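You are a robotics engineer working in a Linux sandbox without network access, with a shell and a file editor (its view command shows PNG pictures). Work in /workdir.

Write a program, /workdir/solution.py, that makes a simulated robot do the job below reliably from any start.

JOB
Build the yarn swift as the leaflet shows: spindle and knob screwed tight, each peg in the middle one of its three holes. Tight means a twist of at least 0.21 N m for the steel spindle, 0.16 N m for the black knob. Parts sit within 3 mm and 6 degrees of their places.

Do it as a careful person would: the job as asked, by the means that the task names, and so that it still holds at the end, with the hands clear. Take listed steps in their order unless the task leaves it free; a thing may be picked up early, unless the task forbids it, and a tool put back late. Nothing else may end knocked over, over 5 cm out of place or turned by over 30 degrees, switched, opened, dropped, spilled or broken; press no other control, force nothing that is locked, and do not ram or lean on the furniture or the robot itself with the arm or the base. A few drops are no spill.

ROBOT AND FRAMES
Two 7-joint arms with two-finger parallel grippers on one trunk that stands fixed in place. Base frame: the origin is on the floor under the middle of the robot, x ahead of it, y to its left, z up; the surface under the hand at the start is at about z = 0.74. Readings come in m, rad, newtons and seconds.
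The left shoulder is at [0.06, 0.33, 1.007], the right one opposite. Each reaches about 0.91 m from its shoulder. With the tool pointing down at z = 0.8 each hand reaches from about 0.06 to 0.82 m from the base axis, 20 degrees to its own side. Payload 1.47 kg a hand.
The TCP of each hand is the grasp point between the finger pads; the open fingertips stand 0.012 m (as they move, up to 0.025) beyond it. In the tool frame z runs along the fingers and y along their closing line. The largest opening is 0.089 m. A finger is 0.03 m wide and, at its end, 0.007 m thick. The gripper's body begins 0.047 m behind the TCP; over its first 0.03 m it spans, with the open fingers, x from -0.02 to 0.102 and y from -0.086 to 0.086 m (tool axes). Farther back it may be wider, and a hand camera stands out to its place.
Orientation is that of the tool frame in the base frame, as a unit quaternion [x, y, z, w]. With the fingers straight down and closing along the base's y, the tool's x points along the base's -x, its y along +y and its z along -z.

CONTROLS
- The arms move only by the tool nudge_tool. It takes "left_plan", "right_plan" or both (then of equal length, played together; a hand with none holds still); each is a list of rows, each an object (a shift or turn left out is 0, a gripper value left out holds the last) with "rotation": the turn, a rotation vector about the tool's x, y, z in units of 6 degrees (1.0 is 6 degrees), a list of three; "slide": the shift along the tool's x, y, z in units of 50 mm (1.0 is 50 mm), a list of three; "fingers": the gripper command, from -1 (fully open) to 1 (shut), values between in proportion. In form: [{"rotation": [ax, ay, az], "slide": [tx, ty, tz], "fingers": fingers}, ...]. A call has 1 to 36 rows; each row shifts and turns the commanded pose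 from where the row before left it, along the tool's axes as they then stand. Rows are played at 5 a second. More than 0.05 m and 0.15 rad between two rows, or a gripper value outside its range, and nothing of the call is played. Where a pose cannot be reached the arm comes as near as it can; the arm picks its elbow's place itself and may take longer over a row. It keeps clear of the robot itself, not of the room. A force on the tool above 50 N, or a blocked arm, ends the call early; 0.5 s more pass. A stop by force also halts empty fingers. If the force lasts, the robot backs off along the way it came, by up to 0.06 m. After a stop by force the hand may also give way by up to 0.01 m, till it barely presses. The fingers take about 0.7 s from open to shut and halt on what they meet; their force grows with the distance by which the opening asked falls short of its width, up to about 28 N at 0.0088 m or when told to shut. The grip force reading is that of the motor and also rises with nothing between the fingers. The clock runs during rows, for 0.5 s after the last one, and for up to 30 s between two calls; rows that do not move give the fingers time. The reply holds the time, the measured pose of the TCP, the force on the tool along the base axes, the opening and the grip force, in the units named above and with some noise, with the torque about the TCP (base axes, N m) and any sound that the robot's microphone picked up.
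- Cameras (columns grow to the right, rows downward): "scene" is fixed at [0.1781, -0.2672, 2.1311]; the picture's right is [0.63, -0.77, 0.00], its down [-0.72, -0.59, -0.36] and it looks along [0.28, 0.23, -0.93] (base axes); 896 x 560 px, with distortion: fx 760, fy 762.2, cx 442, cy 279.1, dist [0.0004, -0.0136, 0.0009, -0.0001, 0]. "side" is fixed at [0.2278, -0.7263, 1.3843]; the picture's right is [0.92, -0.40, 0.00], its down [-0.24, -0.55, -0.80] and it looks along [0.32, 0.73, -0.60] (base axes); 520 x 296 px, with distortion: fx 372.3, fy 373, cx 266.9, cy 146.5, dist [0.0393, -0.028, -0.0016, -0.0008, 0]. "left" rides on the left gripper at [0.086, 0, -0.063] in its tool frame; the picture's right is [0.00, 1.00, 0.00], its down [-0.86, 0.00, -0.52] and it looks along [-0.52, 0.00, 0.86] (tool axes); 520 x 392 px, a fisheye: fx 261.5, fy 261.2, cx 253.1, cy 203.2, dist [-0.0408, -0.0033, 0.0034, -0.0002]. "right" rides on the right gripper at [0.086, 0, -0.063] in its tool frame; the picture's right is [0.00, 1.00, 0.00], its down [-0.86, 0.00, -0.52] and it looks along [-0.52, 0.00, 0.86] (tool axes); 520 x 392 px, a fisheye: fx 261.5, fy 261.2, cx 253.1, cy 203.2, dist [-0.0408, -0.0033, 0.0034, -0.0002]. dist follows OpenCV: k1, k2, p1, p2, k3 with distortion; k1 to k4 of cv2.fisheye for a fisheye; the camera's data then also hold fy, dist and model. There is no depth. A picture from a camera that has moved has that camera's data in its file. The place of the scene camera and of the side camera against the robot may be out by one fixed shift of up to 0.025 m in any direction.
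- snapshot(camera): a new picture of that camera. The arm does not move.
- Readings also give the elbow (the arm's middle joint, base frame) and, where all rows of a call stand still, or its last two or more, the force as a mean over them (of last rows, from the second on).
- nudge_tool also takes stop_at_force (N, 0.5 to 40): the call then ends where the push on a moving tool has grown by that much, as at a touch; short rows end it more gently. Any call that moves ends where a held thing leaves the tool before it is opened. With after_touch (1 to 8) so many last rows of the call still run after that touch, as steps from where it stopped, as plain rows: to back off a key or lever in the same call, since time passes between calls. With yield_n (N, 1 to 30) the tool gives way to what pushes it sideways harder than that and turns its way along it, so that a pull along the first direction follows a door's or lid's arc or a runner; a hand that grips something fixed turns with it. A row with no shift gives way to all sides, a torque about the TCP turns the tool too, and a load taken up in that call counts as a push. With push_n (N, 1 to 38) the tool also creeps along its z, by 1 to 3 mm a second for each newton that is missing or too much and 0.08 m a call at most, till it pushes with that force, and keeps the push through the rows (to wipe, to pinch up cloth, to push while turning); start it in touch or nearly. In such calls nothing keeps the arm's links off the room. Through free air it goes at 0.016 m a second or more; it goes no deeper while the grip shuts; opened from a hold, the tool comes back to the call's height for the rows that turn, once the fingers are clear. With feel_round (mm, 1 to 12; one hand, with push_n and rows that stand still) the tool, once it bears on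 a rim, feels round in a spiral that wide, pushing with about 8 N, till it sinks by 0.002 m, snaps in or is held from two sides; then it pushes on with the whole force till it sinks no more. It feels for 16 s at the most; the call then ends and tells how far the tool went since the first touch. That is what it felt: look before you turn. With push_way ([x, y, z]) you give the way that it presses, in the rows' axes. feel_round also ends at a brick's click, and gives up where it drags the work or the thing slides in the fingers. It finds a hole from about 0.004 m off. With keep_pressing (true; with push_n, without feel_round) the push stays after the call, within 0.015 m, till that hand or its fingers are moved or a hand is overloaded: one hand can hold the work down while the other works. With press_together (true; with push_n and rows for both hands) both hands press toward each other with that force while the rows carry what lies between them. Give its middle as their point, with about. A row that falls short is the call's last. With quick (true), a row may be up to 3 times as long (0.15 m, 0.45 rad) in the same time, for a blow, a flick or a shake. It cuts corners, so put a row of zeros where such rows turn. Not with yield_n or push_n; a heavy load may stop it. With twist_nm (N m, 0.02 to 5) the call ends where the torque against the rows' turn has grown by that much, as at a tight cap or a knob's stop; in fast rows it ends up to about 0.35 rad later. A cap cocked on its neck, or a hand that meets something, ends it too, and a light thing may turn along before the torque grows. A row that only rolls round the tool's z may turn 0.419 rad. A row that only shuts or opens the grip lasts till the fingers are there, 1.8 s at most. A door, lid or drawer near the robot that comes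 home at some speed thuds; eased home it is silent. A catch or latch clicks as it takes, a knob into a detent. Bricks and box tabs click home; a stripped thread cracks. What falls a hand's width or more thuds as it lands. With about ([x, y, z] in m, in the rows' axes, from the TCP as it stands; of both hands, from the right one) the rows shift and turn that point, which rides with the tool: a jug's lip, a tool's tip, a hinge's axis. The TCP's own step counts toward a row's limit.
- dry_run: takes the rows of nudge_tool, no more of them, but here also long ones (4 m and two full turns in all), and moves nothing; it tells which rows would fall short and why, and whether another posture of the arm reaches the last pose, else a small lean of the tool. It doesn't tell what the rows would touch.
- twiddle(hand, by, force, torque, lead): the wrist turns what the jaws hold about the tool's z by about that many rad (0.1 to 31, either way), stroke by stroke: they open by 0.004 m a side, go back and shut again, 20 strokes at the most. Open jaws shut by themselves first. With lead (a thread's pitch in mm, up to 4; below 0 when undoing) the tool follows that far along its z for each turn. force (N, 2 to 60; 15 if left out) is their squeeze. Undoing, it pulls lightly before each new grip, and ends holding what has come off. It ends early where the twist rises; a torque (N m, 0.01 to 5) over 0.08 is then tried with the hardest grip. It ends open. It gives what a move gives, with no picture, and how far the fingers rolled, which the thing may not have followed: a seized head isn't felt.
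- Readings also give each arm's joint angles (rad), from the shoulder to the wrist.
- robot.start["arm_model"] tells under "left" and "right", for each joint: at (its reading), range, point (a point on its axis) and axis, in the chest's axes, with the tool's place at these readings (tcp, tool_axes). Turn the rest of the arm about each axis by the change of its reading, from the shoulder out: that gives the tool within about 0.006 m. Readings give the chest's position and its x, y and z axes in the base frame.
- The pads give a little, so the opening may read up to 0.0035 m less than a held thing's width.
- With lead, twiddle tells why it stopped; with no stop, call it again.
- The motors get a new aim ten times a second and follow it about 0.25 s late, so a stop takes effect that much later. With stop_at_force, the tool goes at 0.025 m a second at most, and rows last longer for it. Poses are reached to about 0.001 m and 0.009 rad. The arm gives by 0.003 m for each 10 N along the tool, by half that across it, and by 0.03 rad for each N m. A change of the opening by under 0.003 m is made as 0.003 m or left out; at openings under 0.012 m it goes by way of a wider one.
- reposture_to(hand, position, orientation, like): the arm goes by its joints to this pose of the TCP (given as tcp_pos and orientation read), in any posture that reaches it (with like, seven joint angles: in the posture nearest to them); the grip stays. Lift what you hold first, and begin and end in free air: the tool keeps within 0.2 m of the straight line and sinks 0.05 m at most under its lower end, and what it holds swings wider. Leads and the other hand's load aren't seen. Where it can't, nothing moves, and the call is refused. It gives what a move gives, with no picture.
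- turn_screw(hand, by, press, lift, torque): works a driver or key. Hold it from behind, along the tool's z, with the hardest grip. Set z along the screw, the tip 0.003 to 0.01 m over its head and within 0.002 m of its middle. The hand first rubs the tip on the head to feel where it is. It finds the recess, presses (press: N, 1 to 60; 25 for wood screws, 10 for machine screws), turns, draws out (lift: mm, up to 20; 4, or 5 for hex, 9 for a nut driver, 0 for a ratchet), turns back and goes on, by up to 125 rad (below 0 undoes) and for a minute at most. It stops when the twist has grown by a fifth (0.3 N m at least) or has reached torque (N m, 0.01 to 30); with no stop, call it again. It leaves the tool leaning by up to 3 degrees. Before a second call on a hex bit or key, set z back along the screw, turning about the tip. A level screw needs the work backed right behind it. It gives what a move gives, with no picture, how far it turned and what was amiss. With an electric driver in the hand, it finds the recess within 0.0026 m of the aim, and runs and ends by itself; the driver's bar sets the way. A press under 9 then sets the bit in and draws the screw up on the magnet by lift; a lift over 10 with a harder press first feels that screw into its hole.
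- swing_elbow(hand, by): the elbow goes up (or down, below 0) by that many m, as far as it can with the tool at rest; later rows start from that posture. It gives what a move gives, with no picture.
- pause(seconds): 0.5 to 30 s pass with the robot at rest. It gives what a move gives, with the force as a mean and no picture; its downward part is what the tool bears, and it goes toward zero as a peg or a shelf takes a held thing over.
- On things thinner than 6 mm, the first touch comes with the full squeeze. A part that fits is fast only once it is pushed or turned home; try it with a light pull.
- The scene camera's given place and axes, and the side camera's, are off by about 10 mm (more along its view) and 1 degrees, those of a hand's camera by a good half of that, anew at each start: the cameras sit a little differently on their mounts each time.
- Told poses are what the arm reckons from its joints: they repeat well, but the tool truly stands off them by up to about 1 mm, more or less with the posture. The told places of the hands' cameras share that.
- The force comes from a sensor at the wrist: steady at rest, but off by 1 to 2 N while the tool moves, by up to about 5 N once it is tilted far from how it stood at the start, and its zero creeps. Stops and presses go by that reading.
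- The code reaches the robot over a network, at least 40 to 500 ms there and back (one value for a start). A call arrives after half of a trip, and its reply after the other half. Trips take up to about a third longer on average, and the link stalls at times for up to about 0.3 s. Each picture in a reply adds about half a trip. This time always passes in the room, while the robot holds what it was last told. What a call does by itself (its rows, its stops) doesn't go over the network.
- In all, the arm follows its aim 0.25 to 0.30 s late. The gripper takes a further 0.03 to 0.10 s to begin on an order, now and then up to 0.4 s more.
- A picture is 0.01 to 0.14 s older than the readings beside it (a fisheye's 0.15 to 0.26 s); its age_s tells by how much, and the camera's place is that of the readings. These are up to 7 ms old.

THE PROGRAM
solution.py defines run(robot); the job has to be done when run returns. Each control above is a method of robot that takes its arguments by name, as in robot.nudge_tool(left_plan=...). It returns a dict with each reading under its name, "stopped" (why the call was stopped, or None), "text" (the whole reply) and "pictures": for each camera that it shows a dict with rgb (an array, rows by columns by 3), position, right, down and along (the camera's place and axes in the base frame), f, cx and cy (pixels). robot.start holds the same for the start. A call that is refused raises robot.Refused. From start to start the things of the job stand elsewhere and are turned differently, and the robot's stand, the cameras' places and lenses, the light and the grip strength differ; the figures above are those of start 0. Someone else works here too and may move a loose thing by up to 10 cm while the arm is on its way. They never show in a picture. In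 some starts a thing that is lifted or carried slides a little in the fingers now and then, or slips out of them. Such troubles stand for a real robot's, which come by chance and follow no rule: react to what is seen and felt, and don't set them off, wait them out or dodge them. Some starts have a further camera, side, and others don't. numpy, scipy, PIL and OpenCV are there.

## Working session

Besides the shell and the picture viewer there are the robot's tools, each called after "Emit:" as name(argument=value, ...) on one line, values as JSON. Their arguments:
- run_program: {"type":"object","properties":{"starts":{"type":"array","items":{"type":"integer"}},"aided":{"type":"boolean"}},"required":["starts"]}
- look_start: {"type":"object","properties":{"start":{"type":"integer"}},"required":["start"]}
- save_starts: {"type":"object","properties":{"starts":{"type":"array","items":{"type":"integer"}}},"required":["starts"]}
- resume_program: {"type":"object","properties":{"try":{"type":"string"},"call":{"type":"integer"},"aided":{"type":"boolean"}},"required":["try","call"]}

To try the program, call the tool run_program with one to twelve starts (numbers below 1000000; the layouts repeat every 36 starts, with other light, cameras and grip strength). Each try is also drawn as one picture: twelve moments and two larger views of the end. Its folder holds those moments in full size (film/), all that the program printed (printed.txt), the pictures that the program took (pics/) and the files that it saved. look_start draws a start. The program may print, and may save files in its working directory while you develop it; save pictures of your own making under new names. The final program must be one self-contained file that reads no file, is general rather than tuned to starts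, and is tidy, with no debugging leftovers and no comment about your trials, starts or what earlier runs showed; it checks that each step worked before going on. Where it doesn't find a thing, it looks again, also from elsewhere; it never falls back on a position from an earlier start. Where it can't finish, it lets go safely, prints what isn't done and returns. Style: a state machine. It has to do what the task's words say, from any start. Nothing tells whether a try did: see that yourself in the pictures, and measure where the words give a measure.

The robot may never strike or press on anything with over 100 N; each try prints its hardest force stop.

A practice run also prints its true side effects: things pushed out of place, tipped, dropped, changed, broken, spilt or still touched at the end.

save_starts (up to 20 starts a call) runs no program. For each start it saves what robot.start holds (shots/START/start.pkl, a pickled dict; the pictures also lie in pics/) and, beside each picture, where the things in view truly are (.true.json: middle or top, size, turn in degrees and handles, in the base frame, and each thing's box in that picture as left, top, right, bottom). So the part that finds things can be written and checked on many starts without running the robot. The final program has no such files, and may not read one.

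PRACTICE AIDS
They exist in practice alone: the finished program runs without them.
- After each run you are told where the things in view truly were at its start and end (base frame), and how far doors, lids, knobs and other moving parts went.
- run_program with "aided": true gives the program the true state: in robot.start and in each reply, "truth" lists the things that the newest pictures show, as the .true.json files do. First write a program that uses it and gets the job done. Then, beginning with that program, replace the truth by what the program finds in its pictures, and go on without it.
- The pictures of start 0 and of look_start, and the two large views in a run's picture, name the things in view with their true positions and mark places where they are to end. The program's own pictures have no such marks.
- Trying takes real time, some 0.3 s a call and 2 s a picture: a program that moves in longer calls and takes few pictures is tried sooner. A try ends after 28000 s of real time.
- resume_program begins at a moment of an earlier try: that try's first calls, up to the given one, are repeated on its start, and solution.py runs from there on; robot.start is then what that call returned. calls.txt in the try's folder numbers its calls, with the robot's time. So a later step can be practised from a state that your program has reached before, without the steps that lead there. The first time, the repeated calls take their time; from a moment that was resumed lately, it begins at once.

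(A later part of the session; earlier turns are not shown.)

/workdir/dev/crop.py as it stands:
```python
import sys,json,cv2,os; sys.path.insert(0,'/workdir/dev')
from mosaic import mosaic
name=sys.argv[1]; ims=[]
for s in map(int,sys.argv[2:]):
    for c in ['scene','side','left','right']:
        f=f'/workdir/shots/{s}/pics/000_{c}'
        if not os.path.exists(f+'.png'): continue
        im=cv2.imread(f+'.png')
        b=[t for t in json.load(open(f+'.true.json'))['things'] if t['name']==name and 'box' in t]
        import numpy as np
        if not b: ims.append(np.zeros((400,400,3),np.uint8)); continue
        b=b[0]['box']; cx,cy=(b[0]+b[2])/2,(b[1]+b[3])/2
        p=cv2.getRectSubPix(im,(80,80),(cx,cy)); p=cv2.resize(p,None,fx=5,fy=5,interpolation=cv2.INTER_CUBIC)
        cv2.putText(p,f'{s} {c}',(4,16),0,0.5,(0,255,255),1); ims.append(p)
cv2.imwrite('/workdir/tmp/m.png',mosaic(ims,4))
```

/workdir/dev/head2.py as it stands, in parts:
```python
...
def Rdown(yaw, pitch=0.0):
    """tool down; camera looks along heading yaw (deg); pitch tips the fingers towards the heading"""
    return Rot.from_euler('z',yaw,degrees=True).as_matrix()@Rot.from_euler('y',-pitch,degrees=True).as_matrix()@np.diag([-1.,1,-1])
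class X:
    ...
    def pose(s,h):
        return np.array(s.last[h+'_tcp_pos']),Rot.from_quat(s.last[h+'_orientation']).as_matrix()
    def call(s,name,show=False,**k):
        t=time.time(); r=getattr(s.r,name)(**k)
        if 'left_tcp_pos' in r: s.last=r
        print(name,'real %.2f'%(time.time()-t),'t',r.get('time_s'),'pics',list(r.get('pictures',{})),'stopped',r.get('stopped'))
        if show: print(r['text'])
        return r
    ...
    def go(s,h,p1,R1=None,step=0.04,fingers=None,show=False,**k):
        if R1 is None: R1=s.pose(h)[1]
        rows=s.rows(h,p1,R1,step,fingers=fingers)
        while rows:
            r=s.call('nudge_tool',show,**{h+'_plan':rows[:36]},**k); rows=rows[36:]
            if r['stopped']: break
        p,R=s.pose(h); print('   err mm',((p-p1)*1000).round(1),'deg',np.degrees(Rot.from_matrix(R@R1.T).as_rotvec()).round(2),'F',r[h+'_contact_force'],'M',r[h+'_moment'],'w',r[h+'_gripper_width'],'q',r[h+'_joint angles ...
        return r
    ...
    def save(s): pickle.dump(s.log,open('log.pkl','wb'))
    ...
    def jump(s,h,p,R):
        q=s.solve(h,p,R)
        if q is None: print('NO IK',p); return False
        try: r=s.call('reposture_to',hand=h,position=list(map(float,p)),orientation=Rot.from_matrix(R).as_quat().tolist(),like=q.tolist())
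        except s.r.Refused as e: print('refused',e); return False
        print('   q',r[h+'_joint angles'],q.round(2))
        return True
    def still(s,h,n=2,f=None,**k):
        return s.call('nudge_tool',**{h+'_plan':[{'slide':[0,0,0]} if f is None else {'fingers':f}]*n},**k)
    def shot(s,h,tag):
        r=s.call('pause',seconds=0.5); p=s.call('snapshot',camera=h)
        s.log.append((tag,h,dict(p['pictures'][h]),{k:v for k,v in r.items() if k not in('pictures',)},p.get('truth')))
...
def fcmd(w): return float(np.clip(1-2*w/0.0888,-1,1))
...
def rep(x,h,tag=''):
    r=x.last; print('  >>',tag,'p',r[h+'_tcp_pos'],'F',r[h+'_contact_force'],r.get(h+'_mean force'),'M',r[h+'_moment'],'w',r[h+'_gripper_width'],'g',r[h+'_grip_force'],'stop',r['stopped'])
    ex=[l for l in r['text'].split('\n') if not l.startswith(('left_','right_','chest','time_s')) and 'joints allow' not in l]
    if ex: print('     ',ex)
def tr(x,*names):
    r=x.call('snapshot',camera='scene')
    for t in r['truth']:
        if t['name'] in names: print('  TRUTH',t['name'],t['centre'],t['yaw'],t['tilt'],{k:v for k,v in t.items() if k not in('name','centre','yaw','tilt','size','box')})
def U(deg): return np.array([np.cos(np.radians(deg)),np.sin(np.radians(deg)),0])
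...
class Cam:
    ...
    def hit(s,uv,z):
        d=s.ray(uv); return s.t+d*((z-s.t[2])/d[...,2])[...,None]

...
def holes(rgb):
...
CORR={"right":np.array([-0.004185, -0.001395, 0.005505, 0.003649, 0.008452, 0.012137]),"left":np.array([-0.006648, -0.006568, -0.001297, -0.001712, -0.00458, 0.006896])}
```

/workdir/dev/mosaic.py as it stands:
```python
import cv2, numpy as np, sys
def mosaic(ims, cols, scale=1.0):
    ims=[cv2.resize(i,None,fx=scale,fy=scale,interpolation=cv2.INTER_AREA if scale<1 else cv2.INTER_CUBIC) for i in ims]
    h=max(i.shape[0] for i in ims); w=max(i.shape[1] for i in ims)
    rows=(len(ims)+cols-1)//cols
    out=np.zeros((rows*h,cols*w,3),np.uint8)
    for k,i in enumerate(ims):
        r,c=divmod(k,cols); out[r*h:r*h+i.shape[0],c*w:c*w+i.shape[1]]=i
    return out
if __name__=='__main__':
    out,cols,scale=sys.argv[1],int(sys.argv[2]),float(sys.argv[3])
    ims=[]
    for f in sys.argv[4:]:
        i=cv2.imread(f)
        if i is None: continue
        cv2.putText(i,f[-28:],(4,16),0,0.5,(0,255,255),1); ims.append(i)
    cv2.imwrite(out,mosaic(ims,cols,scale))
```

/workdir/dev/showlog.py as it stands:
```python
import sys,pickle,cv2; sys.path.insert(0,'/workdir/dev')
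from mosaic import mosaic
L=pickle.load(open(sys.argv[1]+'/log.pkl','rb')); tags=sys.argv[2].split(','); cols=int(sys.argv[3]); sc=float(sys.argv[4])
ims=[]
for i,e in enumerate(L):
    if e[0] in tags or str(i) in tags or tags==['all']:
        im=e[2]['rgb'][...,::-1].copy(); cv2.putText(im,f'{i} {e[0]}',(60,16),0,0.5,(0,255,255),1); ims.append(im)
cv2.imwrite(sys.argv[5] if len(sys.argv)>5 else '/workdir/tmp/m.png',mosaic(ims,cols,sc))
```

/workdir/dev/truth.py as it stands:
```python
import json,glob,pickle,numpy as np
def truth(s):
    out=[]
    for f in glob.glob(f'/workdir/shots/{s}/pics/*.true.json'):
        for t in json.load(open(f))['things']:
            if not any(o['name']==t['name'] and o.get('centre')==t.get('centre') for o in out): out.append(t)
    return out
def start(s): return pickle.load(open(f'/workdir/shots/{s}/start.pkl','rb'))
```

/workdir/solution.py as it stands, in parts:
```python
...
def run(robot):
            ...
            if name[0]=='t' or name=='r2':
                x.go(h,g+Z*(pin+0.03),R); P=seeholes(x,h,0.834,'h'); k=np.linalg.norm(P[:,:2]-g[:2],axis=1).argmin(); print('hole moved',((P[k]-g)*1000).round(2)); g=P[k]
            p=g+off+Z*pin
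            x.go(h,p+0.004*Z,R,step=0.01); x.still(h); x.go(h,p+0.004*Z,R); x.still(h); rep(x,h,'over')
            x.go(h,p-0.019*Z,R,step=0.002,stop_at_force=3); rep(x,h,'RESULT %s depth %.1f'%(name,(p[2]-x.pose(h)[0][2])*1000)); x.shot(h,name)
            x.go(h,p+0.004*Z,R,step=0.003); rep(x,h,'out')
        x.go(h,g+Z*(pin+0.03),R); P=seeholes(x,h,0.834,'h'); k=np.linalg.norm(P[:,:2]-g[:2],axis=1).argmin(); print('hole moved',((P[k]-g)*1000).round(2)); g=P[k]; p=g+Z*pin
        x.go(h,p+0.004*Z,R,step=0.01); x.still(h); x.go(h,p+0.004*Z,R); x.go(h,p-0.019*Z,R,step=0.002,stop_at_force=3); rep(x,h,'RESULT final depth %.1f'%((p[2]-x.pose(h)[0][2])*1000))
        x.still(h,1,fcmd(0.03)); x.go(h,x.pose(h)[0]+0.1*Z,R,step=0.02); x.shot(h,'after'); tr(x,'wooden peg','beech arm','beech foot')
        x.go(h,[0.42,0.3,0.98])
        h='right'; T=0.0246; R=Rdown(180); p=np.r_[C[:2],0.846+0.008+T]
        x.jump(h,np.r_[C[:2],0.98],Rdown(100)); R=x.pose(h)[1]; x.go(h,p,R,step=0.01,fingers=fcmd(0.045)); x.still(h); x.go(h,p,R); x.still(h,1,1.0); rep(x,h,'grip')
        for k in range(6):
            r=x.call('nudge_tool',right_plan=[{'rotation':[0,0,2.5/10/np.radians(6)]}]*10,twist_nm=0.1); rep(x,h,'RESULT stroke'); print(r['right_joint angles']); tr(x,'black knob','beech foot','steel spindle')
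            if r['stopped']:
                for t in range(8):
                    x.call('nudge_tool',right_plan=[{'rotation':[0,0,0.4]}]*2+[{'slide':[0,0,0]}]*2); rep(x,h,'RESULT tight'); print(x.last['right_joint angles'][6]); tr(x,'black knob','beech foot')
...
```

View /workdir/tmp/m.png

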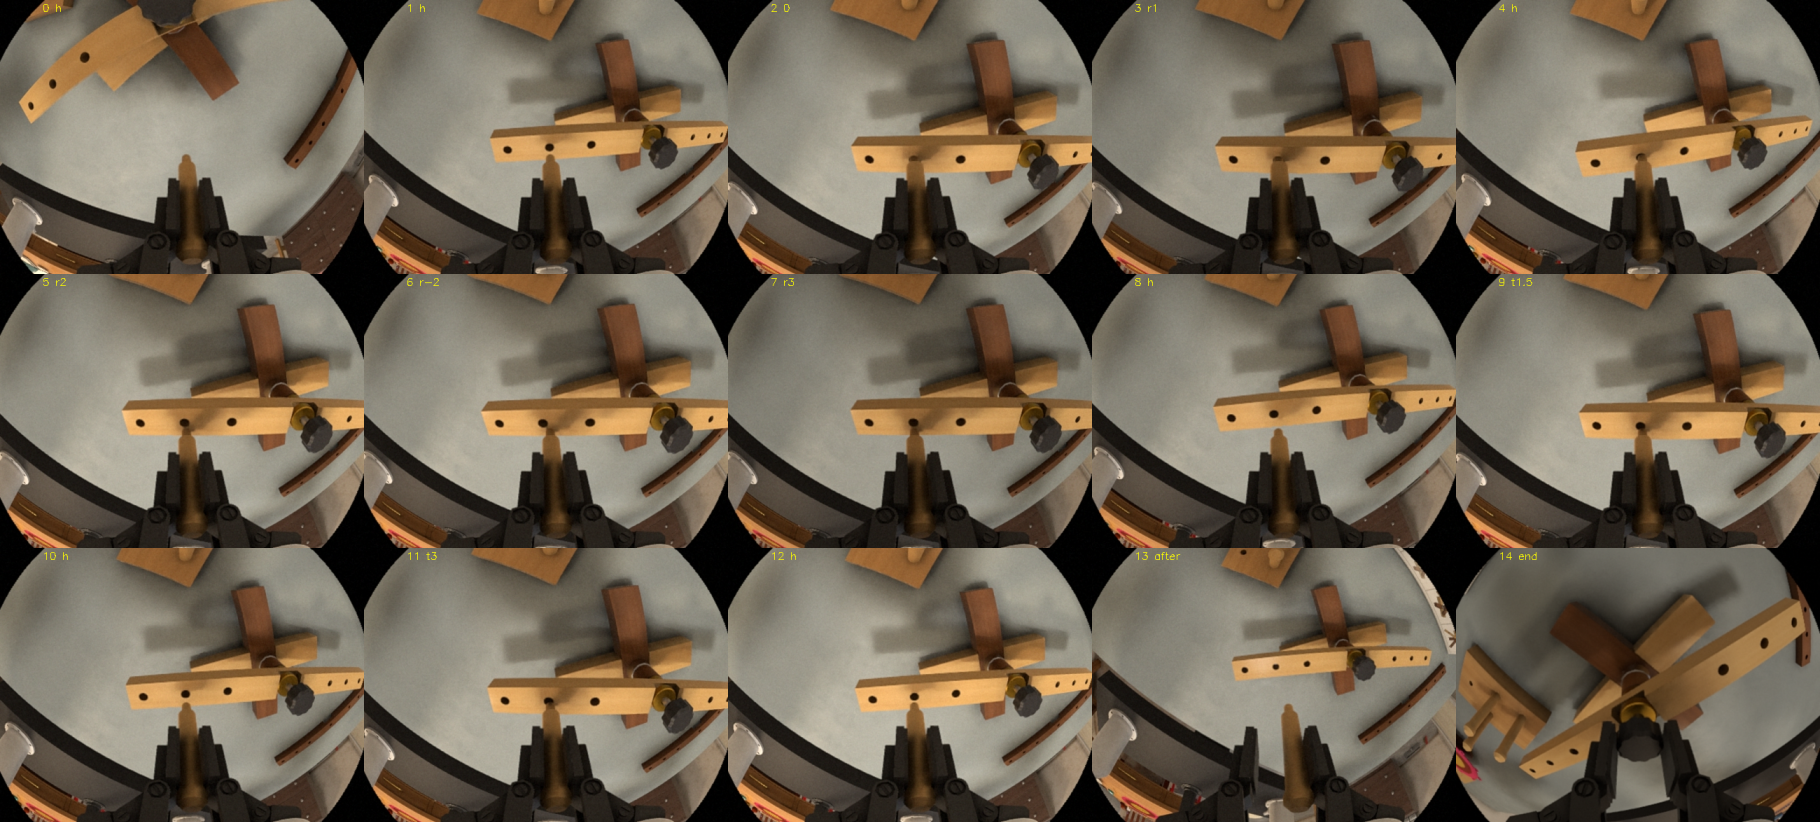

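```bash
cd /workdir && cat > dev/expB.py <<'E'
def seeholes(x,h,z,tag):
    x.shot(h,tag); c=Cam(x.log[-1][2],CORR[h]); H=holes(c.rgb); return c.hit(H[:,:2],z)
def run(robot):
    x=X(robot); h='left'; C=np.array([0.6066,0.0224,0])
    try:
        R=Rdown(200); x.shot(h,'h')
        x.go(h,[0.45,-0.03,0.81],R,step=0.02); x.shot(h,'h'); x.go(h,[0.45,-0.03,0.78],R,step=0.002,stop_at_force=1.5); rep(x,h,'RESULT touch'); x.shot(h,'touch'); pin=x.pose(h)[0][2]-0.74
        x.go(h,[0.45,-0.03,0.83],R,step=0.01); x.shot(h,'h'); print('RESULT pin',pin)
        tr(x,'wooden peg','beech arm','beech foot')
        g=C+0.11*U(134); R=Rdown(220)
        x.go(h,[0.45,-0.03,0.94]); x.go(h,np.r_[g[:2],0.94],R); x.go(h,np.r_[g[:2],0.834+pin+0.03],R)
        P=seeholes(x,h,0.834,'h'); k=np.linalg.norm(P[:,:2]-g[:2],axis=1).argmin(); g=P[k]; print('RESULT hole',g); p=g+Z*pin
        x.go(h,p+0.005*Z,R,step=0.01); x.still(h); x.go(h,p+0.005*Z,R); x.still(h); rep(x,h,'RESULT over'); x.shot(h,'over')
        q=x.pose(h)[0]
        for k in range(11):
            x.call('nudge_tool',left_plan=[{'slide':[0,0,0.002/0.05]}]+[{'slide':[0,0,0]}]*3); rep(x,h,'RESULT depth %.1f'%((p[2]-x.pose(h)[0][2])*1000))
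            if k%2==0: x.shot(h,'d%d'%k); tr(x,'beech arm','beech foot')
        x.still(h,1,fcmd(0.06)); x.shot(h,'open'); x.go(h,x.pose(h)[0]+0.1*Z,R,step=0.02); x.shot(h,'after'); tr(x,'wooden peg','beech arm','beech foot')
    finally:
        x.save()
E
cat dev/head2.py dev/expB.py > solution.py
```

```text
(no output)
```

Emit:
resume_program(try="010_start3", call=334, aided=true)

```text
start 3: the program ran to its end; ended at 601 s after 59 calls; force stops 0; side effects: none; picture: runs/012_start3/film.png
truly, at the start (base frame, m): beech foot middle [0.607, 0.022, 0.753], turned 148.0 degrees; walnut foot middle [0.621, -0.109, 0.753], turned 14.0 degrees; beech arm middle [0.423, 0.133, 0.749], turned -83.0 degrees; walnut arm middle [0.56, -0.288, 0.749], turned 174.0 degrees; wooden spacer middle [0.733, -0.193, 0.753], turned 168.0 degrees; brass bearing ring middle [0.671, -0.389, 0.744], turned 9.0 degrees; brass bearing ring middle [0.383, -0.108, 0.744], turned -80.0 degrees; wooden peg middle [0.621, 0.239, 0.798], turned 104.0 degrees; wooden peg middle [0.633, 0.191, 0.798], turned 104.0 degrees; wooden peg middle [0.67, 0.251, 0.798], turned 104.0 degrees; wooden peg middle [0.682, 0.202, 0.798], turned 104.0 degrees; steel spindle middle [0.833, 0.262, 0.751], turned -58.0 degrees; black knob middle [0.758, 0.006, 0.75], turned -108.0 degrees; starched round mat middle [0.675, 0.57, 0.788], turned -79.0 degrees; drying stand middle [0.675, 0.57, 0.763], turned 90.0 degrees
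truly, at the end (base frame, m): beech foot middle [0.607, 0.022, 0.753], turned 147.0 degrees; walnut foot middle [0.607, 0.022, 0.753], turned 58.0 degrees; beech arm middle [0.607, 0.022, 0.825], turned -46.0 degrees; walnut arm middle [0.65, -0.254, 0.749], turned 173.0 degrees; wooden spacer middle [0.607, 0.022, 0.795], turned 126.0 degrees; brass bearing ring middle [0.607, 0.022, 0.829], turned -3.0 degrees; brass bearing ring middle [0.607, 0.022, 0.812], turned -84.0 degrees; wooden peg middle [0.532, 0.097, 0.878], turned 85.0 degrees; wooden peg middle [0.633, 0.191, 0.798], turned 104.0 degrees; wooden peg middle [0.67, 0.251, 0.798], turned 104.0 degrees; wooden peg middle [0.681, 0.202, 0.798], turned 104.0 degrees; steel spindle middle [0.607, 0.022, 0.799], turned -136.0 degrees; black knob middle [0.607, 0.022, 0.856], turned 41.0 degrees; peg block middle [0.676, 0.227, 0.753], turned -76.0 degrees
pped None
  TRUTH beech foot [0.607, 0.022, 0.753] 147.0 0 {'foot_top_z': [0.74, 0.766]}
  TRUTH beech arm [0.607, 0.022, 0.826] -46.0 4 {'foot_top_z': [0.805, 0.846]}
nudge_tool real 2.06 t 589.2 pics [] stopped None
  >> RESULT depth 10.9 p [0.5296, 0.1008, 0.891] F [0.2, 0.0, 0.4] [0.19, 0.04, 0.37] M [0.01, 0.03, -0.03] w 0.0136 g 27.6 stop None
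nudge_tool real 2.11 t 590.6 pics [] stopped None
  >> RESULT depth 12.7 p [0.5296, 0.101, 0.8892] F [0.1, 0.1, 0.9] [-0.03, 0.28, 1.02] M [0.01, 0.02, -0.03] w 0.0136 g 27.8 stop None
pause real 1.60 t 591.6 pics [] stopped None
snapshot real 0.53 t None pics ['left'] stopped None
snapshot real 0.74 t None pics ['scene'] stopped None
  TRUTH beech foot [0.607, 0.022, 0.753] 147.0 0 {'foot_top_z': [0.74, 0.766]}
  TRUTH beech arm [0.606, 0.023, 0.826] -46.0 6 {'foot_top_z': [0.799, 0.853]}
nudge_tool real 2.37 t 593.2 pics [] stopped None
  >> RESULT depth 14.4 p [0.5295, 0.101, 0.8875] F [0.1, 0.0, 1.4] [0.07, 0.14, 1.57] M [0.01, 0.0, -0.03] w 0.0136 g 27.8 stop None
nudge_tool real 2.42 t 594.6 pics [] stopped None
  >> RESULT depth 16.3 p [0.5297, 0.1008, 0.8856] F [0.2, 0.0, 2.2] [0.08, 0.08, 2.18] M [0.02, 0.03, -0.02] w 0.0136 g 28.4 stop None
pause real 1.93 t 595.7 pics [] stopped None
snapshot real 0.60 t None pics ['left'] stopped None
snapshot real 0.83 t None pics ['scene'] stopped None
  TRUTH beech foot [0.607, 0.022, 0.753] 147.0 0 {'foot_top_z': [0.74, 0.766]}
  TRUTH beech arm [0.606, 0.023, 0.827] -46.0 8 {'foot_top_z': [0.795, 0.858]}
nudge_tool real 1.56 t 597.1 pics [] stopped None
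pause real 0.59 t 598.1 pics [] stopped None
snapshot real 0.48 t None pics ['left'] stopped None
nudge_tool real 0.90 t 599.8 pics [] stopped None
   err mm [ 0.1  0.6 -0.5] deg [-0.22 -0.08 -0.12] F [0.2, 0.0, 0.1] M [0.0, 0.03, -0.04] w 0.06 q [0.344, 0.162, 0.117, 1.794, -0.017, 1.185, 1.162]
pause real 0.53 t 600.9 pics [] stopped None
snapshot real 0.53 t None pics ['left'] stopped None
snapshot real 0.64 t None pics ['scene'] stopped None
  TRUTH beech foot [0.607, 0.022, 0.753] 147.0 0 {'foot_top_z': [0.74, 0.766]}
  TRUTH beech arm [0.607, 0.022, 0.825] -46.0 0 {'foot_top_z': [0.816, 0.834]}
  TRUTH wooden peg [0.532, 0.097, 0.878] 85.0 5 {'foot_top_z': [0.83, 0.926]}
  TRUTH wooden peg [0.633, 0.191, 0.798] 104.0 0 {'foot_top_z': [0.751, 0.845]}
  TRUTH wooden peg [0.67, 0.251, 0.798] 104.0 0 {'foot_top_z': [0.751, 0.845]}
  TRUTH wooden peg [0.681, 0.202, 0.798] 104.0 0 {'foot_top_z': [0.751, 0.845]}
```

```bash
cd /workdir && grep -E "RESULT|hole moved|TRUTH" runs/012_start3/printed.txt | cut -c1-200 | head -90; python dev/showlog.py runs/012_start3 all 5 0.7
```

```text
  >> RESULT touch p [0.4505, -0.0312, 0.8079] F [0.2, 0.0, 0.6] None M [0.0, 0.02, -0.03] w 0.0136 g 27.8 stop stopped in row 3 (left hand): the force on the tool changed by as much as was asked; the 
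RESULT pin 0.06789999999999996
  TRUTH beech foot [0.607, 0.022, 0.753] 147.0 0 {'foot_top_z': [0.74, 0.766]}
  TRUTH beech arm [0.606, 0.022, 0.825] -46.0 0 {'foot_top_z': [0.816, 0.834]}
  TRUTH wooden peg [0.45, -0.03, 0.809] 65.0 0 {'foot_top_z': [0.762, 0.856]}
  TRUTH wooden peg [0.633, 0.191, 0.798] 104.0 0 {'foot_top_z': [0.751, 0.845]}
  TRUTH wooden peg [0.67, 0.251, 0.798] 104.0 0 {'foot_top_z': [0.751, 0.845]}
  TRUTH wooden peg [0.681, 0.202, 0.798] 104.0 0 {'foot_top_z': [0.751, 0.845]}
RESULT hole [0.5296426  0.10121297 0.834     ]
  >> RESULT over p [0.5294, 0.1013, 0.907] F [0.3, 0.1, 0.3] [0.34, 0.08, 0.28] M [-0.02, 0.04, -0.03] w 0.0136 g 27.4 stop None
  >> RESULT depth -3.0 p [0.5297, 0.1009, 0.9049] F [0.3, 0.0, 0.3] [0.31, 0.0, 0.29] M [0.01, 0.02, -0.03] w 0.0136 g 27.8 stop None
  TRUTH beech foot [0.607, 0.022, 0.753] 147.0 0 {'foot_top_z': [0.74, 0.766]}
  TRUTH beech arm [0.606, 0.022, 0.825] -46.0 0 {'foot_top_z': [0.816, 0.834]}
  >> RESULT depth -1.2 p [0.5297, 0.1009, 0.9031] F [0.2, 0.0, 0.4] [0.28, 0.05, 0.35] M [-0.01, 0.02, -0.03] w 0.0136 g 27.5 stop None
  >> RESULT depth 1.0 p [0.5297, 0.1007, 0.9009] F [0.3, 0.1, 0.4] [0.26, -0.03, 0.36] M [-0.01, 0.03, -0.04] w 0.0136 g 28.0 stop None
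  TRUTH beech foot [0.607, 0.022, 0.753] 147.0 0 {'foot_top_z': [0.74, 0.766]}
  TRUTH beech arm [0.606, 0.022, 0.825] -46.0 0 {'foot_top_z': [0.816, 0.834]}
  >> RESULT depth 2.9 p [0.5297, 0.1009, 0.899] F [0.4, -0.1, 0.4] [0.48, -0.14, 0.39] M [0.01, 0.04, -0.03] w 0.0136 g 27.3 stop None
  >> RESULT depth 5.0 p [0.5298, 0.1007, 0.8969] F [0.2, 0.1, 0.5] [0.35, 0.0, 0.44] M [0.0, 0.04, -0.03] w 0.0136 g 28.3 stop None
  TRUTH beech foot [0.607, 0.022, 0.753] 147.0 0 {'foot_top_z': [0.74, 0.766]}
  TRUTH beech arm [0.606, 0.022, 0.825] -46.0 2 {'foot_top_z': [0.812, 0.839]}
  >> RESULT depth 7.2 p [0.5297, 0.1007, 0.8947] F [0.3, -0.1, 0.4] [0.3, -0.01, 0.45] M [0.03, 0.05, -0.03] w 0.0136 g 28.0 stop None
  >> RESULT depth 9.0 p [0.5298, 0.1008, 0.8929] F [0.3, -0.1, 0.4] [0.28, 0.05, 0.41] M [0.02, 0.03, -0.04] w 0.0136 g 27.6 stop None
  TRUTH beech foot [0.607, 0.022, 0.753] 147.0 0 {'foot_top_z': [0.74, 0.766]}
  TRUTH beech arm [0.607, 0.022, 0.826] -46.0 4 {'foot_top_z': [0.805, 0.846]}
  >> RESULT depth 10.9 p [0.5296, 0.1008, 0.891] F [0.2, 0.0, 0.4] [0.19, 0.04, 0.37] M [0.01, 0.03, -0.03] w 0.0136 g 27.6 stop None
  >> RESULT depth 12.7 p [0.5296, 0.101, 0.8892] F [0.1, 0.1, 0.9] [-0.03, 0.28, 1.02] M [0.01, 0.02, -0.03] w 0.0136 g 27.8 stop None
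  TRUTH beech foot [0.607, 0.022, 0.753] 147.0 0 {'foot_top_z': [0.74, 0.766]}
  TRUTH beech arm [0.606, 0.023, 0.826] -46.0 6 {'foot_top_z': [0.799, 0.853]}
  >> RESULT depth 14.4 p [0.5295, 0.101, 0.8875] F [0.1, 0.0, 1.4] [0.07, 0.14, 1.57] M [0.01, 0.0, -0.03] w 0.0136 g 27.8 stop None
  >> RESULT depth 16.3 p [0.5297, 0.1008, 0.8856] F [0.2, 0.0, 2.2] [0.08, 0.08, 2.18] M [0.02, 0.03, -0.02] w 0.0136 g 28.4 stop None
  TRUTH beech foot [0.607, 0.022, 0.753] 147.0 0 {'foot_top_z': [0.74, 0.766]}
  TRUTH beech arm [0.606, 0.023, 0.827] -46.0 8 {'foot_top_z': [0.795, 0.858]}
  TRUTH beech foot [0.607, 0.022, 0.753] 147.0 0 {'foot_top_z': [0.74, 0.766]}
  TRUTH beech arm [0.607, 0.022, 0.825] -46.0 0 {'foot_top_z': [0.816, 0.834]}
  TRUTH wooden peg [0.532, 0.097, 0.878] 85.0 5 {'foot_top_z': [0.83, 0.926]}
  TRUTH wooden peg [0.633, 0.191, 0.798] 104.0 0 {'foot_top_z': [0.751, 0.845]}
  TRUTH wooden peg [0.67, 0.251, 0.798] 104.0 0 {'foot_top_z': [0.751, 0.845]}
  TRUTH wooden peg [0.681, 0.202, 0.798] 104.0 0 {'foot_top_z': [0.751, 0.845]}
```

View /workdir/tmp/m.png

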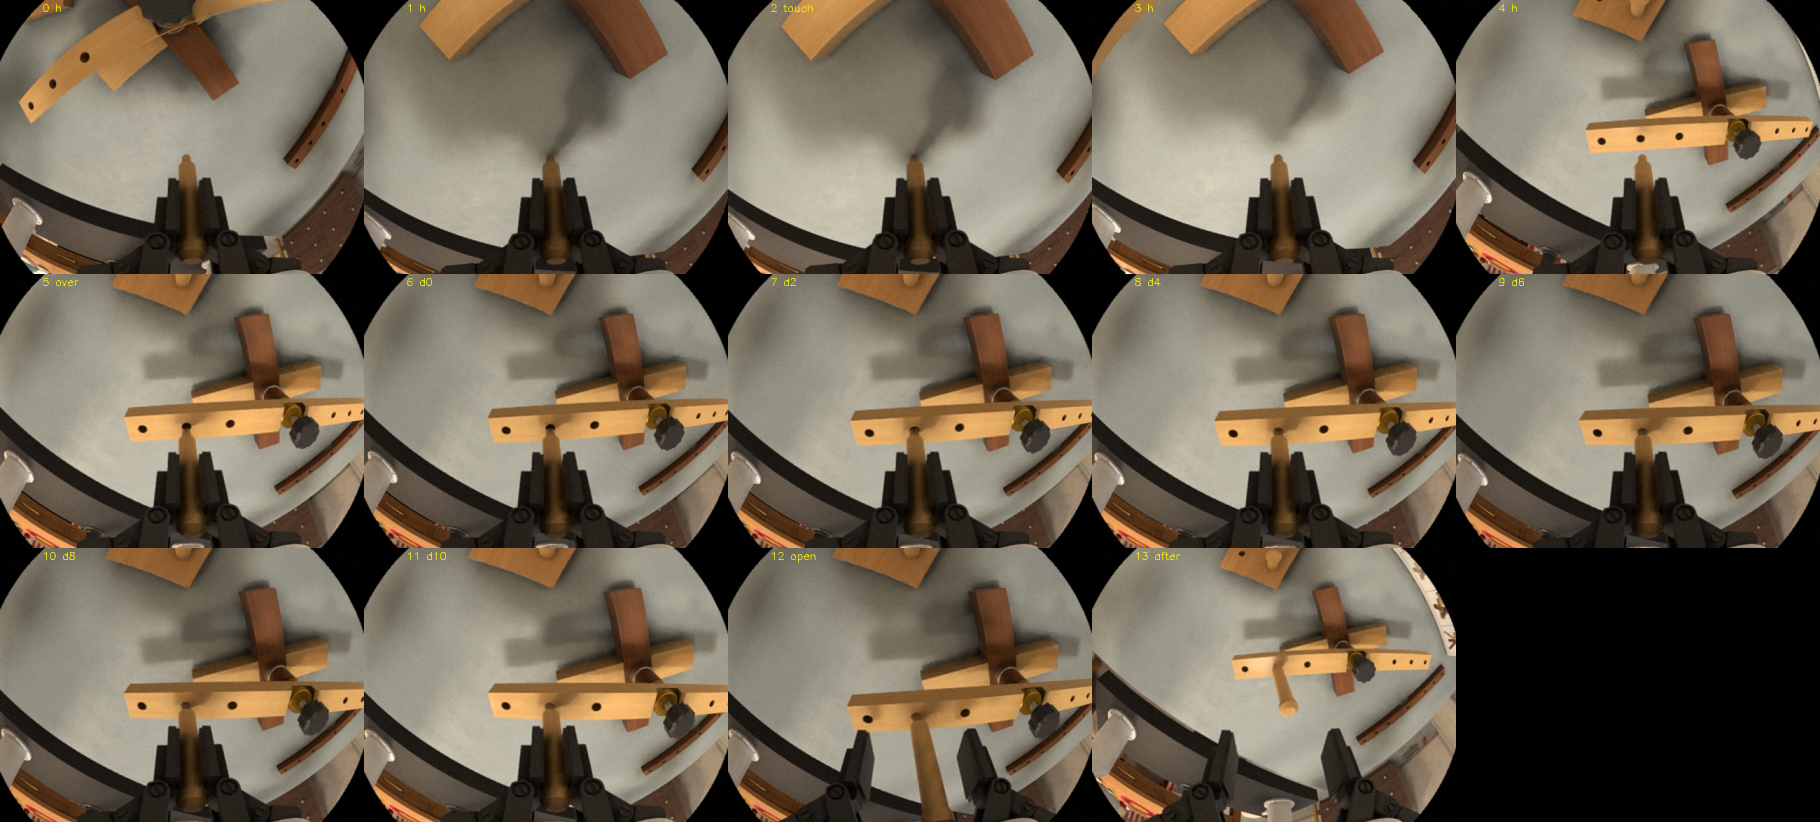

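```bash
cd /workdir && cat > dev/expB.py <<'E'
def seeholes(x,h,z,tag):
    x.shot(h,tag); c=Cam(x.log[-1][2],CORR[h]); H=holes(c.rgb); return c.hit(H[:,:2],z)
def run(robot):
    x=X(robot); h='left'; C=np.array([0.6066,0.0224,0]); pin=0.068
    try:
        g=C+0.11*U(134); R=Rdown(220)
        x.go(h,[0.45,0.05,0.96]); x.go(h,np.r_[g[:2],0.96],R)
        q=C-0.13*U(134); Rr=Rdown(134)
        x.jump('right',np.r_[q[:2],0.96],Rr); x.go('right',np.r_[q[:2],0.816+0.0246],Rr,step=0.01,fingers=fcmd(0.05)); x.still('right'); x.go('right',np.r_[q[:2],0.816+0.0246],Rr); x.still('right',1,1.0); rep(x,'right','RESULT hold')
        x.go(h,np.r_[g[:2],0.834+pin+0.03],R)
        P=seeholes(x,h,0.834,'h'); k=np.linalg.norm(P[:,:2]-g[:2],axis=1).argmin(); g=P[k]; print('RESULT hole',g); p=g+Z*pin
        x.go(h,p+0.005*Z,R,step=0.01); x.still(h); x.go(h,p+0.002*Z,R); x.still(h); rep(x,h,'RESULT over'); x.shot(h,'over')
        for k in range(14):
            r=x.call('nudge_tool',left_plan=[{'slide':[0,0,0.002/0.05]}]+[{'slide':[0,0,0]}]*3); rep(x,h,'RESULT depth %.1f'%((p[2]-x.pose(h)[0][2])*1000)); print('RESULT other',r['right_contact_force'])
            if k%2==0: x.shot(h,'d%d'%k); tr(x,'beech arm','wooden peg')
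            if r['left_contact_force'][2]>18: break
        x.still(h,1,fcmd(0.06)); x.shot(h,'open'); x.go(h,x.pose(h)[0]+0.1*Z,R,step=0.02); x.shot(h,'after'); tr(x,'wooden peg','beech arm','beech foot')
    finally:
        x.save()
E
cat dev/head2.py dev/expB.py > solution.py
```

```text
(no output)
```

Emit:
resume_program(try="010_start3", call=334, aided=true)

```text
start 3: the program ran to its end; ended at 608 s after 58 calls; force stops 0; side effects: sw arm0 is still touched; picture: runs/013_start3/film.png
truly, at the start (base frame, m): beech foot middle [0.607, 0.022, 0.753], turned 148.0 degrees; walnut foot middle [0.621, -0.109, 0.753], turned 14.0 degrees; beech arm middle [0.423, 0.133, 0.749], turned -83.0 degrees; walnut arm middle [0.56, -0.288, 0.749], turned 174.0 degrees; wooden spacer middle [0.733, -0.193, 0.753], turned 168.0 degrees; brass bearing ring middle [0.671, -0.389, 0.744], turned 9.0 degrees; brass bearing ring middle [0.383, -0.108, 0.744], turned -80.0 degrees; wooden peg middle [0.621, 0.239, 0.798], turned 104.0 degrees; wooden peg middle [0.633, 0.191, 0.798], turned 104.0 degrees; wooden peg middle [0.67, 0.251, 0.798], turned 104.0 degrees; wooden peg middle [0.682, 0.202, 0.798], turned 104.0 degrees; steel spindle middle [0.833, 0.262, 0.751], turned -58.0 degrees; black knob middle [0.758, 0.006, 0.75], turned -108.0 degrees; starched round mat middle [0.675, 0.57, 0.788], turned -79.0 degrees; drying stand middle [0.675, 0.57, 0.763], turned 90.0 degrees
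truly, at the end (base frame, m): beech foot middle [0.607, 0.022, 0.753], turned 148.0 degrees; walnut foot middle [0.607, 0.022, 0.753], turned 58.0 degrees; beech arm middle [0.606, 0.022, 0.825], turned -46.0 degrees; walnut arm middle [0.65, -0.254, 0.749], turned 173.0 degrees; wooden spacer middle [0.607, 0.021, 0.795], turned 126.0 degrees; brass bearing ring middle [0.607, 0.022, 0.829], turned -4.0 degrees; wooden peg middle [0.53, 0.1, 0.866], turned 85.0 degrees; wooden peg middle [0.633, 0.191, 0.798], turned 104.0 degrees; wooden peg middle [0.67, 0.251, 0.798], turned 104.0 degrees; wooden peg middle [0.681, 0.202, 0.798], turned 104.0 degrees; steel spindle middle [0.607, 0.022, 0.799], turned -136.0 degrees; black knob middle [0.607, 0.022, 0.856], turned 41.0 degrees; leaflet middle [0.944, -0.042, 0.873], turned -89.0 degrees; peg block middle [0.676, 0.227, 0.753], turned -76.0 degrees
0.814, 0.835]}
  TRUTH wooden peg [0.529, 0.1, 0.865] 85.0 0 {'foot_top_z': [0.818, 0.912]}
  TRUTH wooden peg [0.633, 0.191, 0.798] 104.0 0 {'foot_top_z': [0.751, 0.845]}
  TRUTH wooden peg [0.67, 0.251, 0.798] 104.0 0 {'foot_top_z': [0.751, 0.845]}
  TRUTH wooden peg [0.681, 0.202, 0.798] 104.0 0 {'foot_top_z': [0.751, 0.845]}
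nudge_tool real 4.44 t 597.4 pics [] stopped None
  >> RESULT depth 17.0 p [0.5297, 0.1, 0.885] F [-1.6, 2.1, 9.9] [-1.88, 2.24, 10.12] M [0.08, 0.08, -0.03] w 0.0136 g 28.1 stop None
RESULT other [0.5, -0.5, 3.8]
nudge_tool real 4.27 t 598.8 pics [] stopped None
  >> RESULT depth 17.5 p [0.5297, 0.0999, 0.8845] F [-2.1, 2.5, 11.4] [-2.27, 2.64, 11.51] M [0.08, 0.09, -0.03] w 0.0136 g 27.9 stop None
RESULT other [0.4, -0.6, 4.6]
pause real 3.46 t 599.9 pics [] stopped None
snapshot real 0.74 t None pics ['left'] stopped None
snapshot real 1.03 t None pics ['scene'] stopped None
  TRUTH beech arm [0.607, 0.021, 0.825] -46.0 1 {'foot_top_z': [0.812, 0.837]}
  TRUTH wooden peg [0.53, 0.1, 0.864] 85.0 0 {'foot_top_z': [0.817, 0.911]}
  TRUTH wooden peg [0.633, 0.191, 0.798] 104.0 0 {'foot_top_z': [0.751, 0.845]}
  TRUTH wooden peg [0.67, 0.251, 0.798] 104.0 0 {'foot_top_z': [0.751, 0.845]}
  TRUTH wooden peg [0.681, 0.202, 0.798] 104.0 0 {'foot_top_z': [0.751, 0.845]}
nudge_tool real 4.48 t 601.5 pics [] stopped None
  >> RESULT depth 18.3 p [0.5298, 0.0995, 0.8837] F [-3.2, 3.2, 14.1] [-3.33, 3.28, 14.14] M [0.11, 0.14, -0.03] w 0.0136 g 28.0 stop None
RESULT other [0.2, -0.6, 5.8]
nudge_tool real 6.70 t 603.6 pics [] stopped None
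pause real 2.98 t 604.7 pics [] stopped None
snapshot real 0.68 t None pics ['left'] stopped None
nudge_tool real 4.76 t 606.4 pics [] stopped None
   err mm [-1.7  0.3 -9.6] deg [0.07 0.15 0.13] F [0.2, 0.2, 0.3] M [-0.02, 0.02, -0.03] w 0.06 q [0.33, 0.171, 0.134, 1.806, -0.023, 1.168, 1.171]
pause real 3.11 t 607.4 pics [] stopped None
snapshot real 0.65 t None pics ['left'] stopped None
snapshot real 0.98 t None pics ['scene'] stopped None
  TRUTH beech foot [0.607, 0.022, 0.753] 148.0 0 {'foot_top_z': [0.74, 0.766]}
  TRUTH beech arm [0.606, 0.022, 0.825] -46.0 0 {'foot_top_z': [0.815, 0.834]}
  TRUTH wooden peg [0.53, 0.1, 0.866] 85.0 0 {'foot_top_z': [0.819, 0.913]}
  TRUTH wooden peg [0.633, 0.191, 0.798] 104.0 0 {'foot_top_z': [0.751, 0.845]}
  TRUTH wooden peg [0.67, 0.251, 0.798] 104.0 0 {'foot_top_z': [0.751, 0.845]}
  TRUTH wooden peg [0.681, 0.202, 0.798] 104.0 0 {'foot_top_z': [0.751, 0.845]}
```

```bash
cd /workdir && grep -E "RESULT|hole moved|TRUTH" runs/013_start3/printed.txt | grep -v 0.798 | cut -c1-170 | head -90; python dev/showlog.py runs/013_start3 all 5 0.7
```

```text
  >> RESULT hold p [0.6972, -0.0715, 0.8405] F [0.5, 0.1, 0.5] [0.6, 0.19, 0.64] M [0.03, 0.05, -0.04] w 0.028 g 27.9 stop None
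RESULT hole [0.52889306 0.10011879 0.834     ]
  >> RESULT over p [0.5293, 0.0998, 0.9041] F [0.4, 0.1, 0.0] [0.3, 0.09, 0.18] M [-0.01, 0.05, -0.04] w 0.0136 g 27.7 stop None
  >> RESULT depth 0.4 p [0.529, 0.1001, 0.9016] F [0.2, 0.0, 0.4] [0.33, 0.06, 0.31] M [0.0, 0.02, -0.03] w 0.0136 g 27.6 stop None
RESULT other [0.6, 0.2, 0.1]
  TRUTH beech arm [0.606, 0.022, 0.825] -46.0 0 {'foot_top_z': [0.816, 0.834]}
  TRUTH wooden peg [0.529, 0.1, 0.881] 85.0 0 {'foot_top_z': [0.834, 0.928]}
  >> RESULT depth 1.9 p [0.5294, 0.1001, 0.9001] F [1.3, 0.6, 1.4] [1.06, 0.5, 1.31] M [0.03, -0.02, -0.03] w 0.0136 g 28.1 stop None
RESULT other [0.5, 0.6, 0.6]
  >> RESULT depth 3.5 p [0.529, 0.1003, 0.8985] F [1.1, 0.7, 2.7] [1.38, 0.62, 2.46] M [0.03, -0.01, -0.03] w 0.0136 g 27.9 stop None
RESULT other [0.1, 0.8, 1.1]
  TRUTH beech arm [0.606, 0.022, 0.825] -46.0 0 {'foot_top_z': [0.816, 0.834]}
  TRUTH wooden peg [0.529, 0.1, 0.878] 85.0 0 {'foot_top_z': [0.831, 0.925]}
  >> RESULT depth 5.5 p [0.529, 0.1004, 0.8965] F [0.9, 0.5, 3.1] [0.86, 0.53, 3.1] M [0.03, 0.0, -0.03] w 0.0136 g 28.3 stop None
RESULT other [0.0, 0.7, 1.4]
  >> RESULT depth 7.1 p [0.5294, 0.1005, 0.8949] F [0.5, 0.9, 4.1] [0.4, 0.87, 4.05] M [0.03, 0.03, -0.04] w 0.0136 g 28.1 stop None
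RESULT other [0.1, 0.5, 1.8]
  TRUTH beech arm [0.606, 0.022, 0.825] -46.0 0 {'foot_top_z': [0.815, 0.835]}
  TRUTH wooden peg [0.529, 0.1, 0.874] 85.0 0 {'foot_top_z': [0.827, 0.921]}
  >> RESULT depth 8.0 p [0.5293, 0.1003, 0.894] F [0.7, 0.9, 4.6] [0.72, 0.97, 4.62] M [0.07, 0.0, -0.03] w 0.0136 g 28.4 stop None
RESULT other [0.3, 0.4, 2.1]
  >> RESULT depth 10.0 p [0.5298, 0.1003, 0.892] F [0.1, 1.1, 4.9] [0.04, 1.03, 4.83] M [0.05, 0.06, -0.03] w 0.0136 g 27.3 stop None
RESULT other [0.3, 0.0, 2.2]
  TRUTH beech arm [0.606, 0.022, 0.825] -46.0 0 {'foot_top_z': [0.815, 0.835]}
  TRUTH wooden peg [0.529, 0.1, 0.871] 85.0 0 {'foot_top_z': [0.824, 0.918]}
  >> RESULT depth 11.4 p [0.5292, 0.1003, 0.8906] F [0.4, 1.0, 5.1] [0.37, 1.09, 5.17] M [0.07, 0.01, -0.04] w 0.0136 g 28.1 stop None
RESULT other [0.7, 0.0, 2.4]
  >> RESULT depth 14.1 p [0.5293, 0.1001, 0.8879] F [0.8, 1.0, 5.1] [0.65, 1.1, 5.2] M [0.06, 0.0, -0.03] w 0.0136 g 28.0 stop None
RESULT other [0.8, 0.0, 2.5]
  TRUTH beech arm [0.606, 0.022, 0.825] -46.0 0 {'foot_top_z': [0.815, 0.835]}
  TRUTH wooden peg [0.529, 0.1, 0.867] 85.0 0 {'foot_top_z': [0.82, 0.914]}
  >> RESULT depth 15.5 p [0.5295, 0.1, 0.8865] F [-0.1, 1.1, 5.1] [-0.18, 1.11, 5.11] M [0.06, 0.04, -0.03] w 0.0136 g 27.7 stop None
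RESULT other [0.7, -0.4, 2.4]
  >> RESULT depth 16.1 p [0.5292, 0.0999, 0.8859] F [-0.3, 1.5, 7.2] [-0.42, 1.56, 7.13] M [0.05, 0.02, -0.02] w 0.0136 g 27.4 stop None
RESULT other [0.5, -0.4, 3.1]
  TRUTH beech arm [0.606, 0.022, 0.825] -46.0 1 {'foot_top_z': [0.814, 0.835]}
  TRUTH wooden peg [0.529, 0.1, 0.865] 85.0 0 {'foot_top_z': [0.818, 0.912]}
  >> RESULT depth 17.0 p [0.5297, 0.1, 0.885] F [-1.6, 2.1, 9.9] [-1.88, 2.24, 10.12] M [0.08, 0.08, -0.03] w 0.0136 g 28.1 stop None
RESULT other [0.5, -0.5, 3.8]
  >> RESULT depth 17.5 p [0.5297, 0.0999, 0.8845] F [-2.1, 2.5, 11.4] [-2.27, 2.64, 11.51] M [0.08, 0.09, -0.03] w 0.0136 g 27.9 stop None
RESULT other [0.4, -0.6, 4.6]
  TRUTH beech arm [0.607, 0.021, 0.825] -46.0 1 {'foot_top_z': [0.812, 0.837]}
  TRUTH wooden peg [0.53, 0.1, 0.864] 85.0 0 {'foot_top_z': [0.817, 0.911]}
  >> RESULT depth 18.3 p [0.5298, 0.0995, 0.8837] F [-3.2, 3.2, 14.1] [-3.33, 3.28, 14.14] M [0.11, 0.14, -0.03] w 0.0136 g 28.0 stop None
RESULT other [0.2, -0.6, 5.8]
  TRUTH beech foot [0.607, 0.022, 0.753] 148.0 0 {'foot_top_z': [0.74, 0.766]}
  TRUTH beech arm [0.606, 0.022, 0.825] -46.0 0 {'foot_top_z': [0.815, 0.834]}
  TRUTH wooden peg [0.53, 0.1, 0.866] 85.0 0 {'foot_top_z': [0.819, 0.913]}
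```

View /workdir/tmp/m.png

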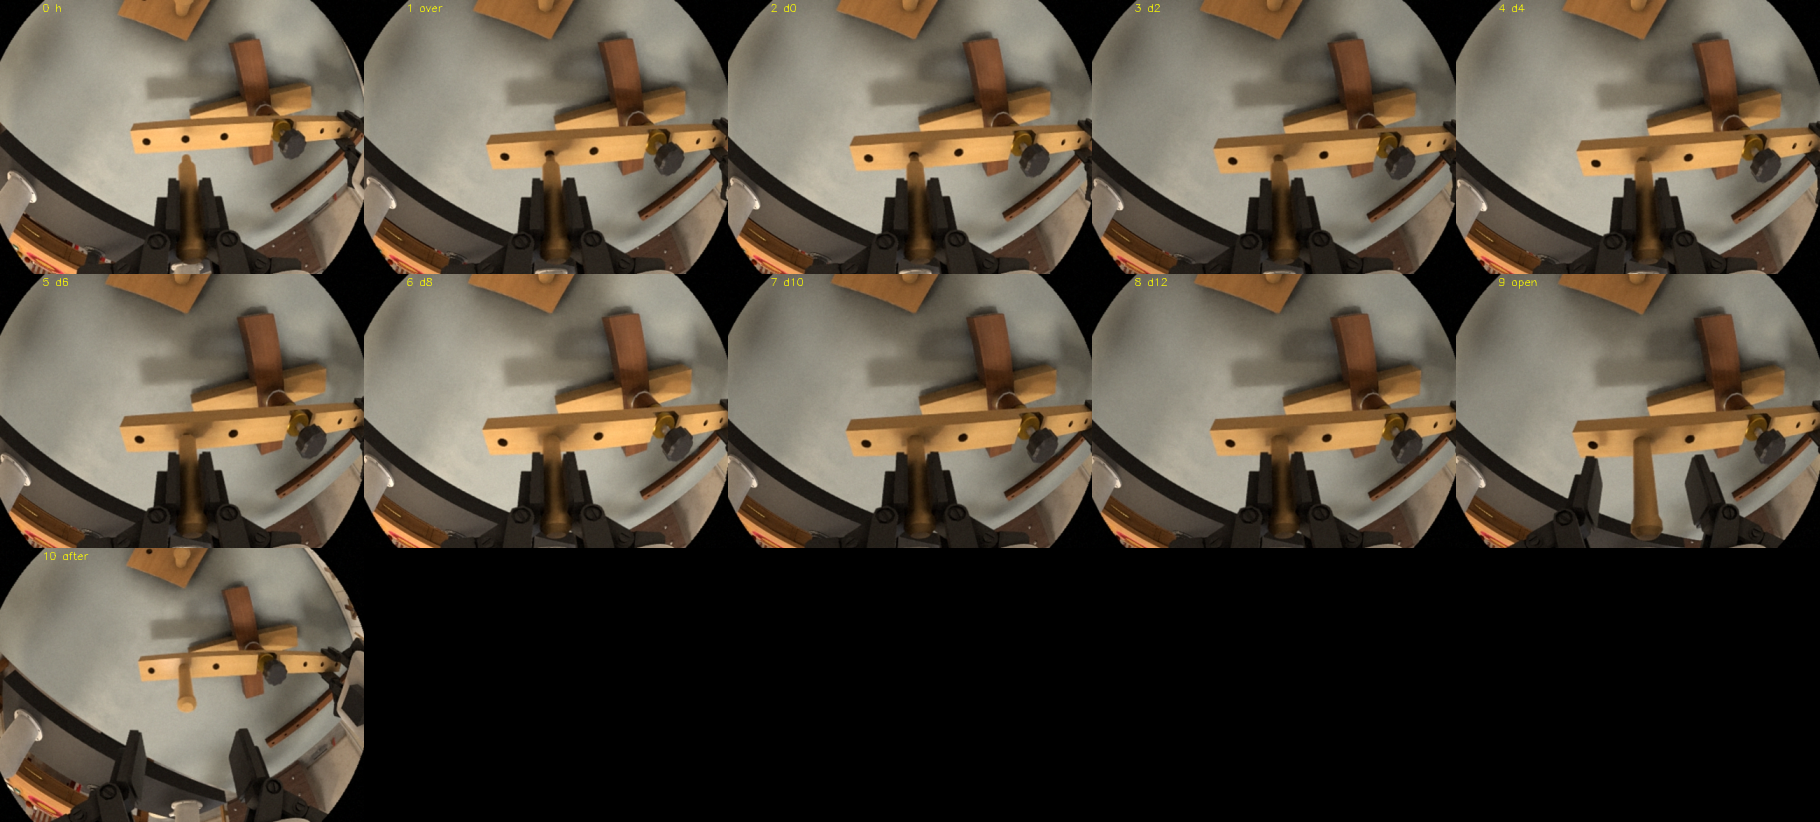

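```bash
cd /workdir
cat > dev/layouts.py <<'E'
import sys; sys.path.insert(0,'/workdir/dev')
from truth import *; from mosaic import mosaic; import cv2
col={'beech foot':(90,170,230),'beech arm':(90,170,230),'walnut foot':(40,60,130),'walnut arm':(40,60,130),'wooden spacer':(40,60,200),'brass bearing ring':(0,220,255),'black knob':(0,0,0),'steel spindle':(255,255,255),'wooden peg':(0,120,0),'peg block':(120,200,160),'leaflet':(220,220,220)}
S=300
def P(x,y): return (int((0.7-y)*S),int((1.1-x)*S))
ims=[]
for s in range(36):
    im=np.full((int(0.9*S),int(1.25*S),3),140,np.uint8)
    for sg in (1,-1): cv2.circle(im,P(.06,.33*sg),int(.68*S),(170,150,150),1)
    for t in truth(s):
        if 'centre' not in t: continue
        c=t['centre']; a=np.radians(t['yaw']); L,W=t['size'][:2]
        if t['name']=='steel spindle' and t['tilt']>45: L,W=0.02,0.108
        u=np.array([np.cos(a),np.sin(a)]); v=np.array([-u[1],u[0]])
        pts=np.array([P(*(np.array(c[:2])+u*L/2*i+v*W/2*j)) for i,j in((1,1),(1,-1),(-1,-1),(-1,1))])
        if t['name']=='peg block': cv2.polylines(im,[pts],True,col[t['name']],2)
        else: cv2.fillPoly(im,[pts],col.get(t['name'],(200,100,200)))
    cv2.putText(im,str(s),(4,16),0,0.6,(0,255,255),2); cv2.drawMarker(im,P(.5,0),(0,0,255),0,8); cv2.rectangle(im,(0,0),im.shape[1::-1],(0,0,0),1); ims.append(im)
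cv2.imwrite('/workdir/tmp/m.png',mosaic(ims,5))
E
python dev/layouts.py; python dev/crop.py "steel spindle" 7 12 22 33 && cp tmp/m.png tmp/m2.png; python dev/layouts.py
```

```text
(no output)
```

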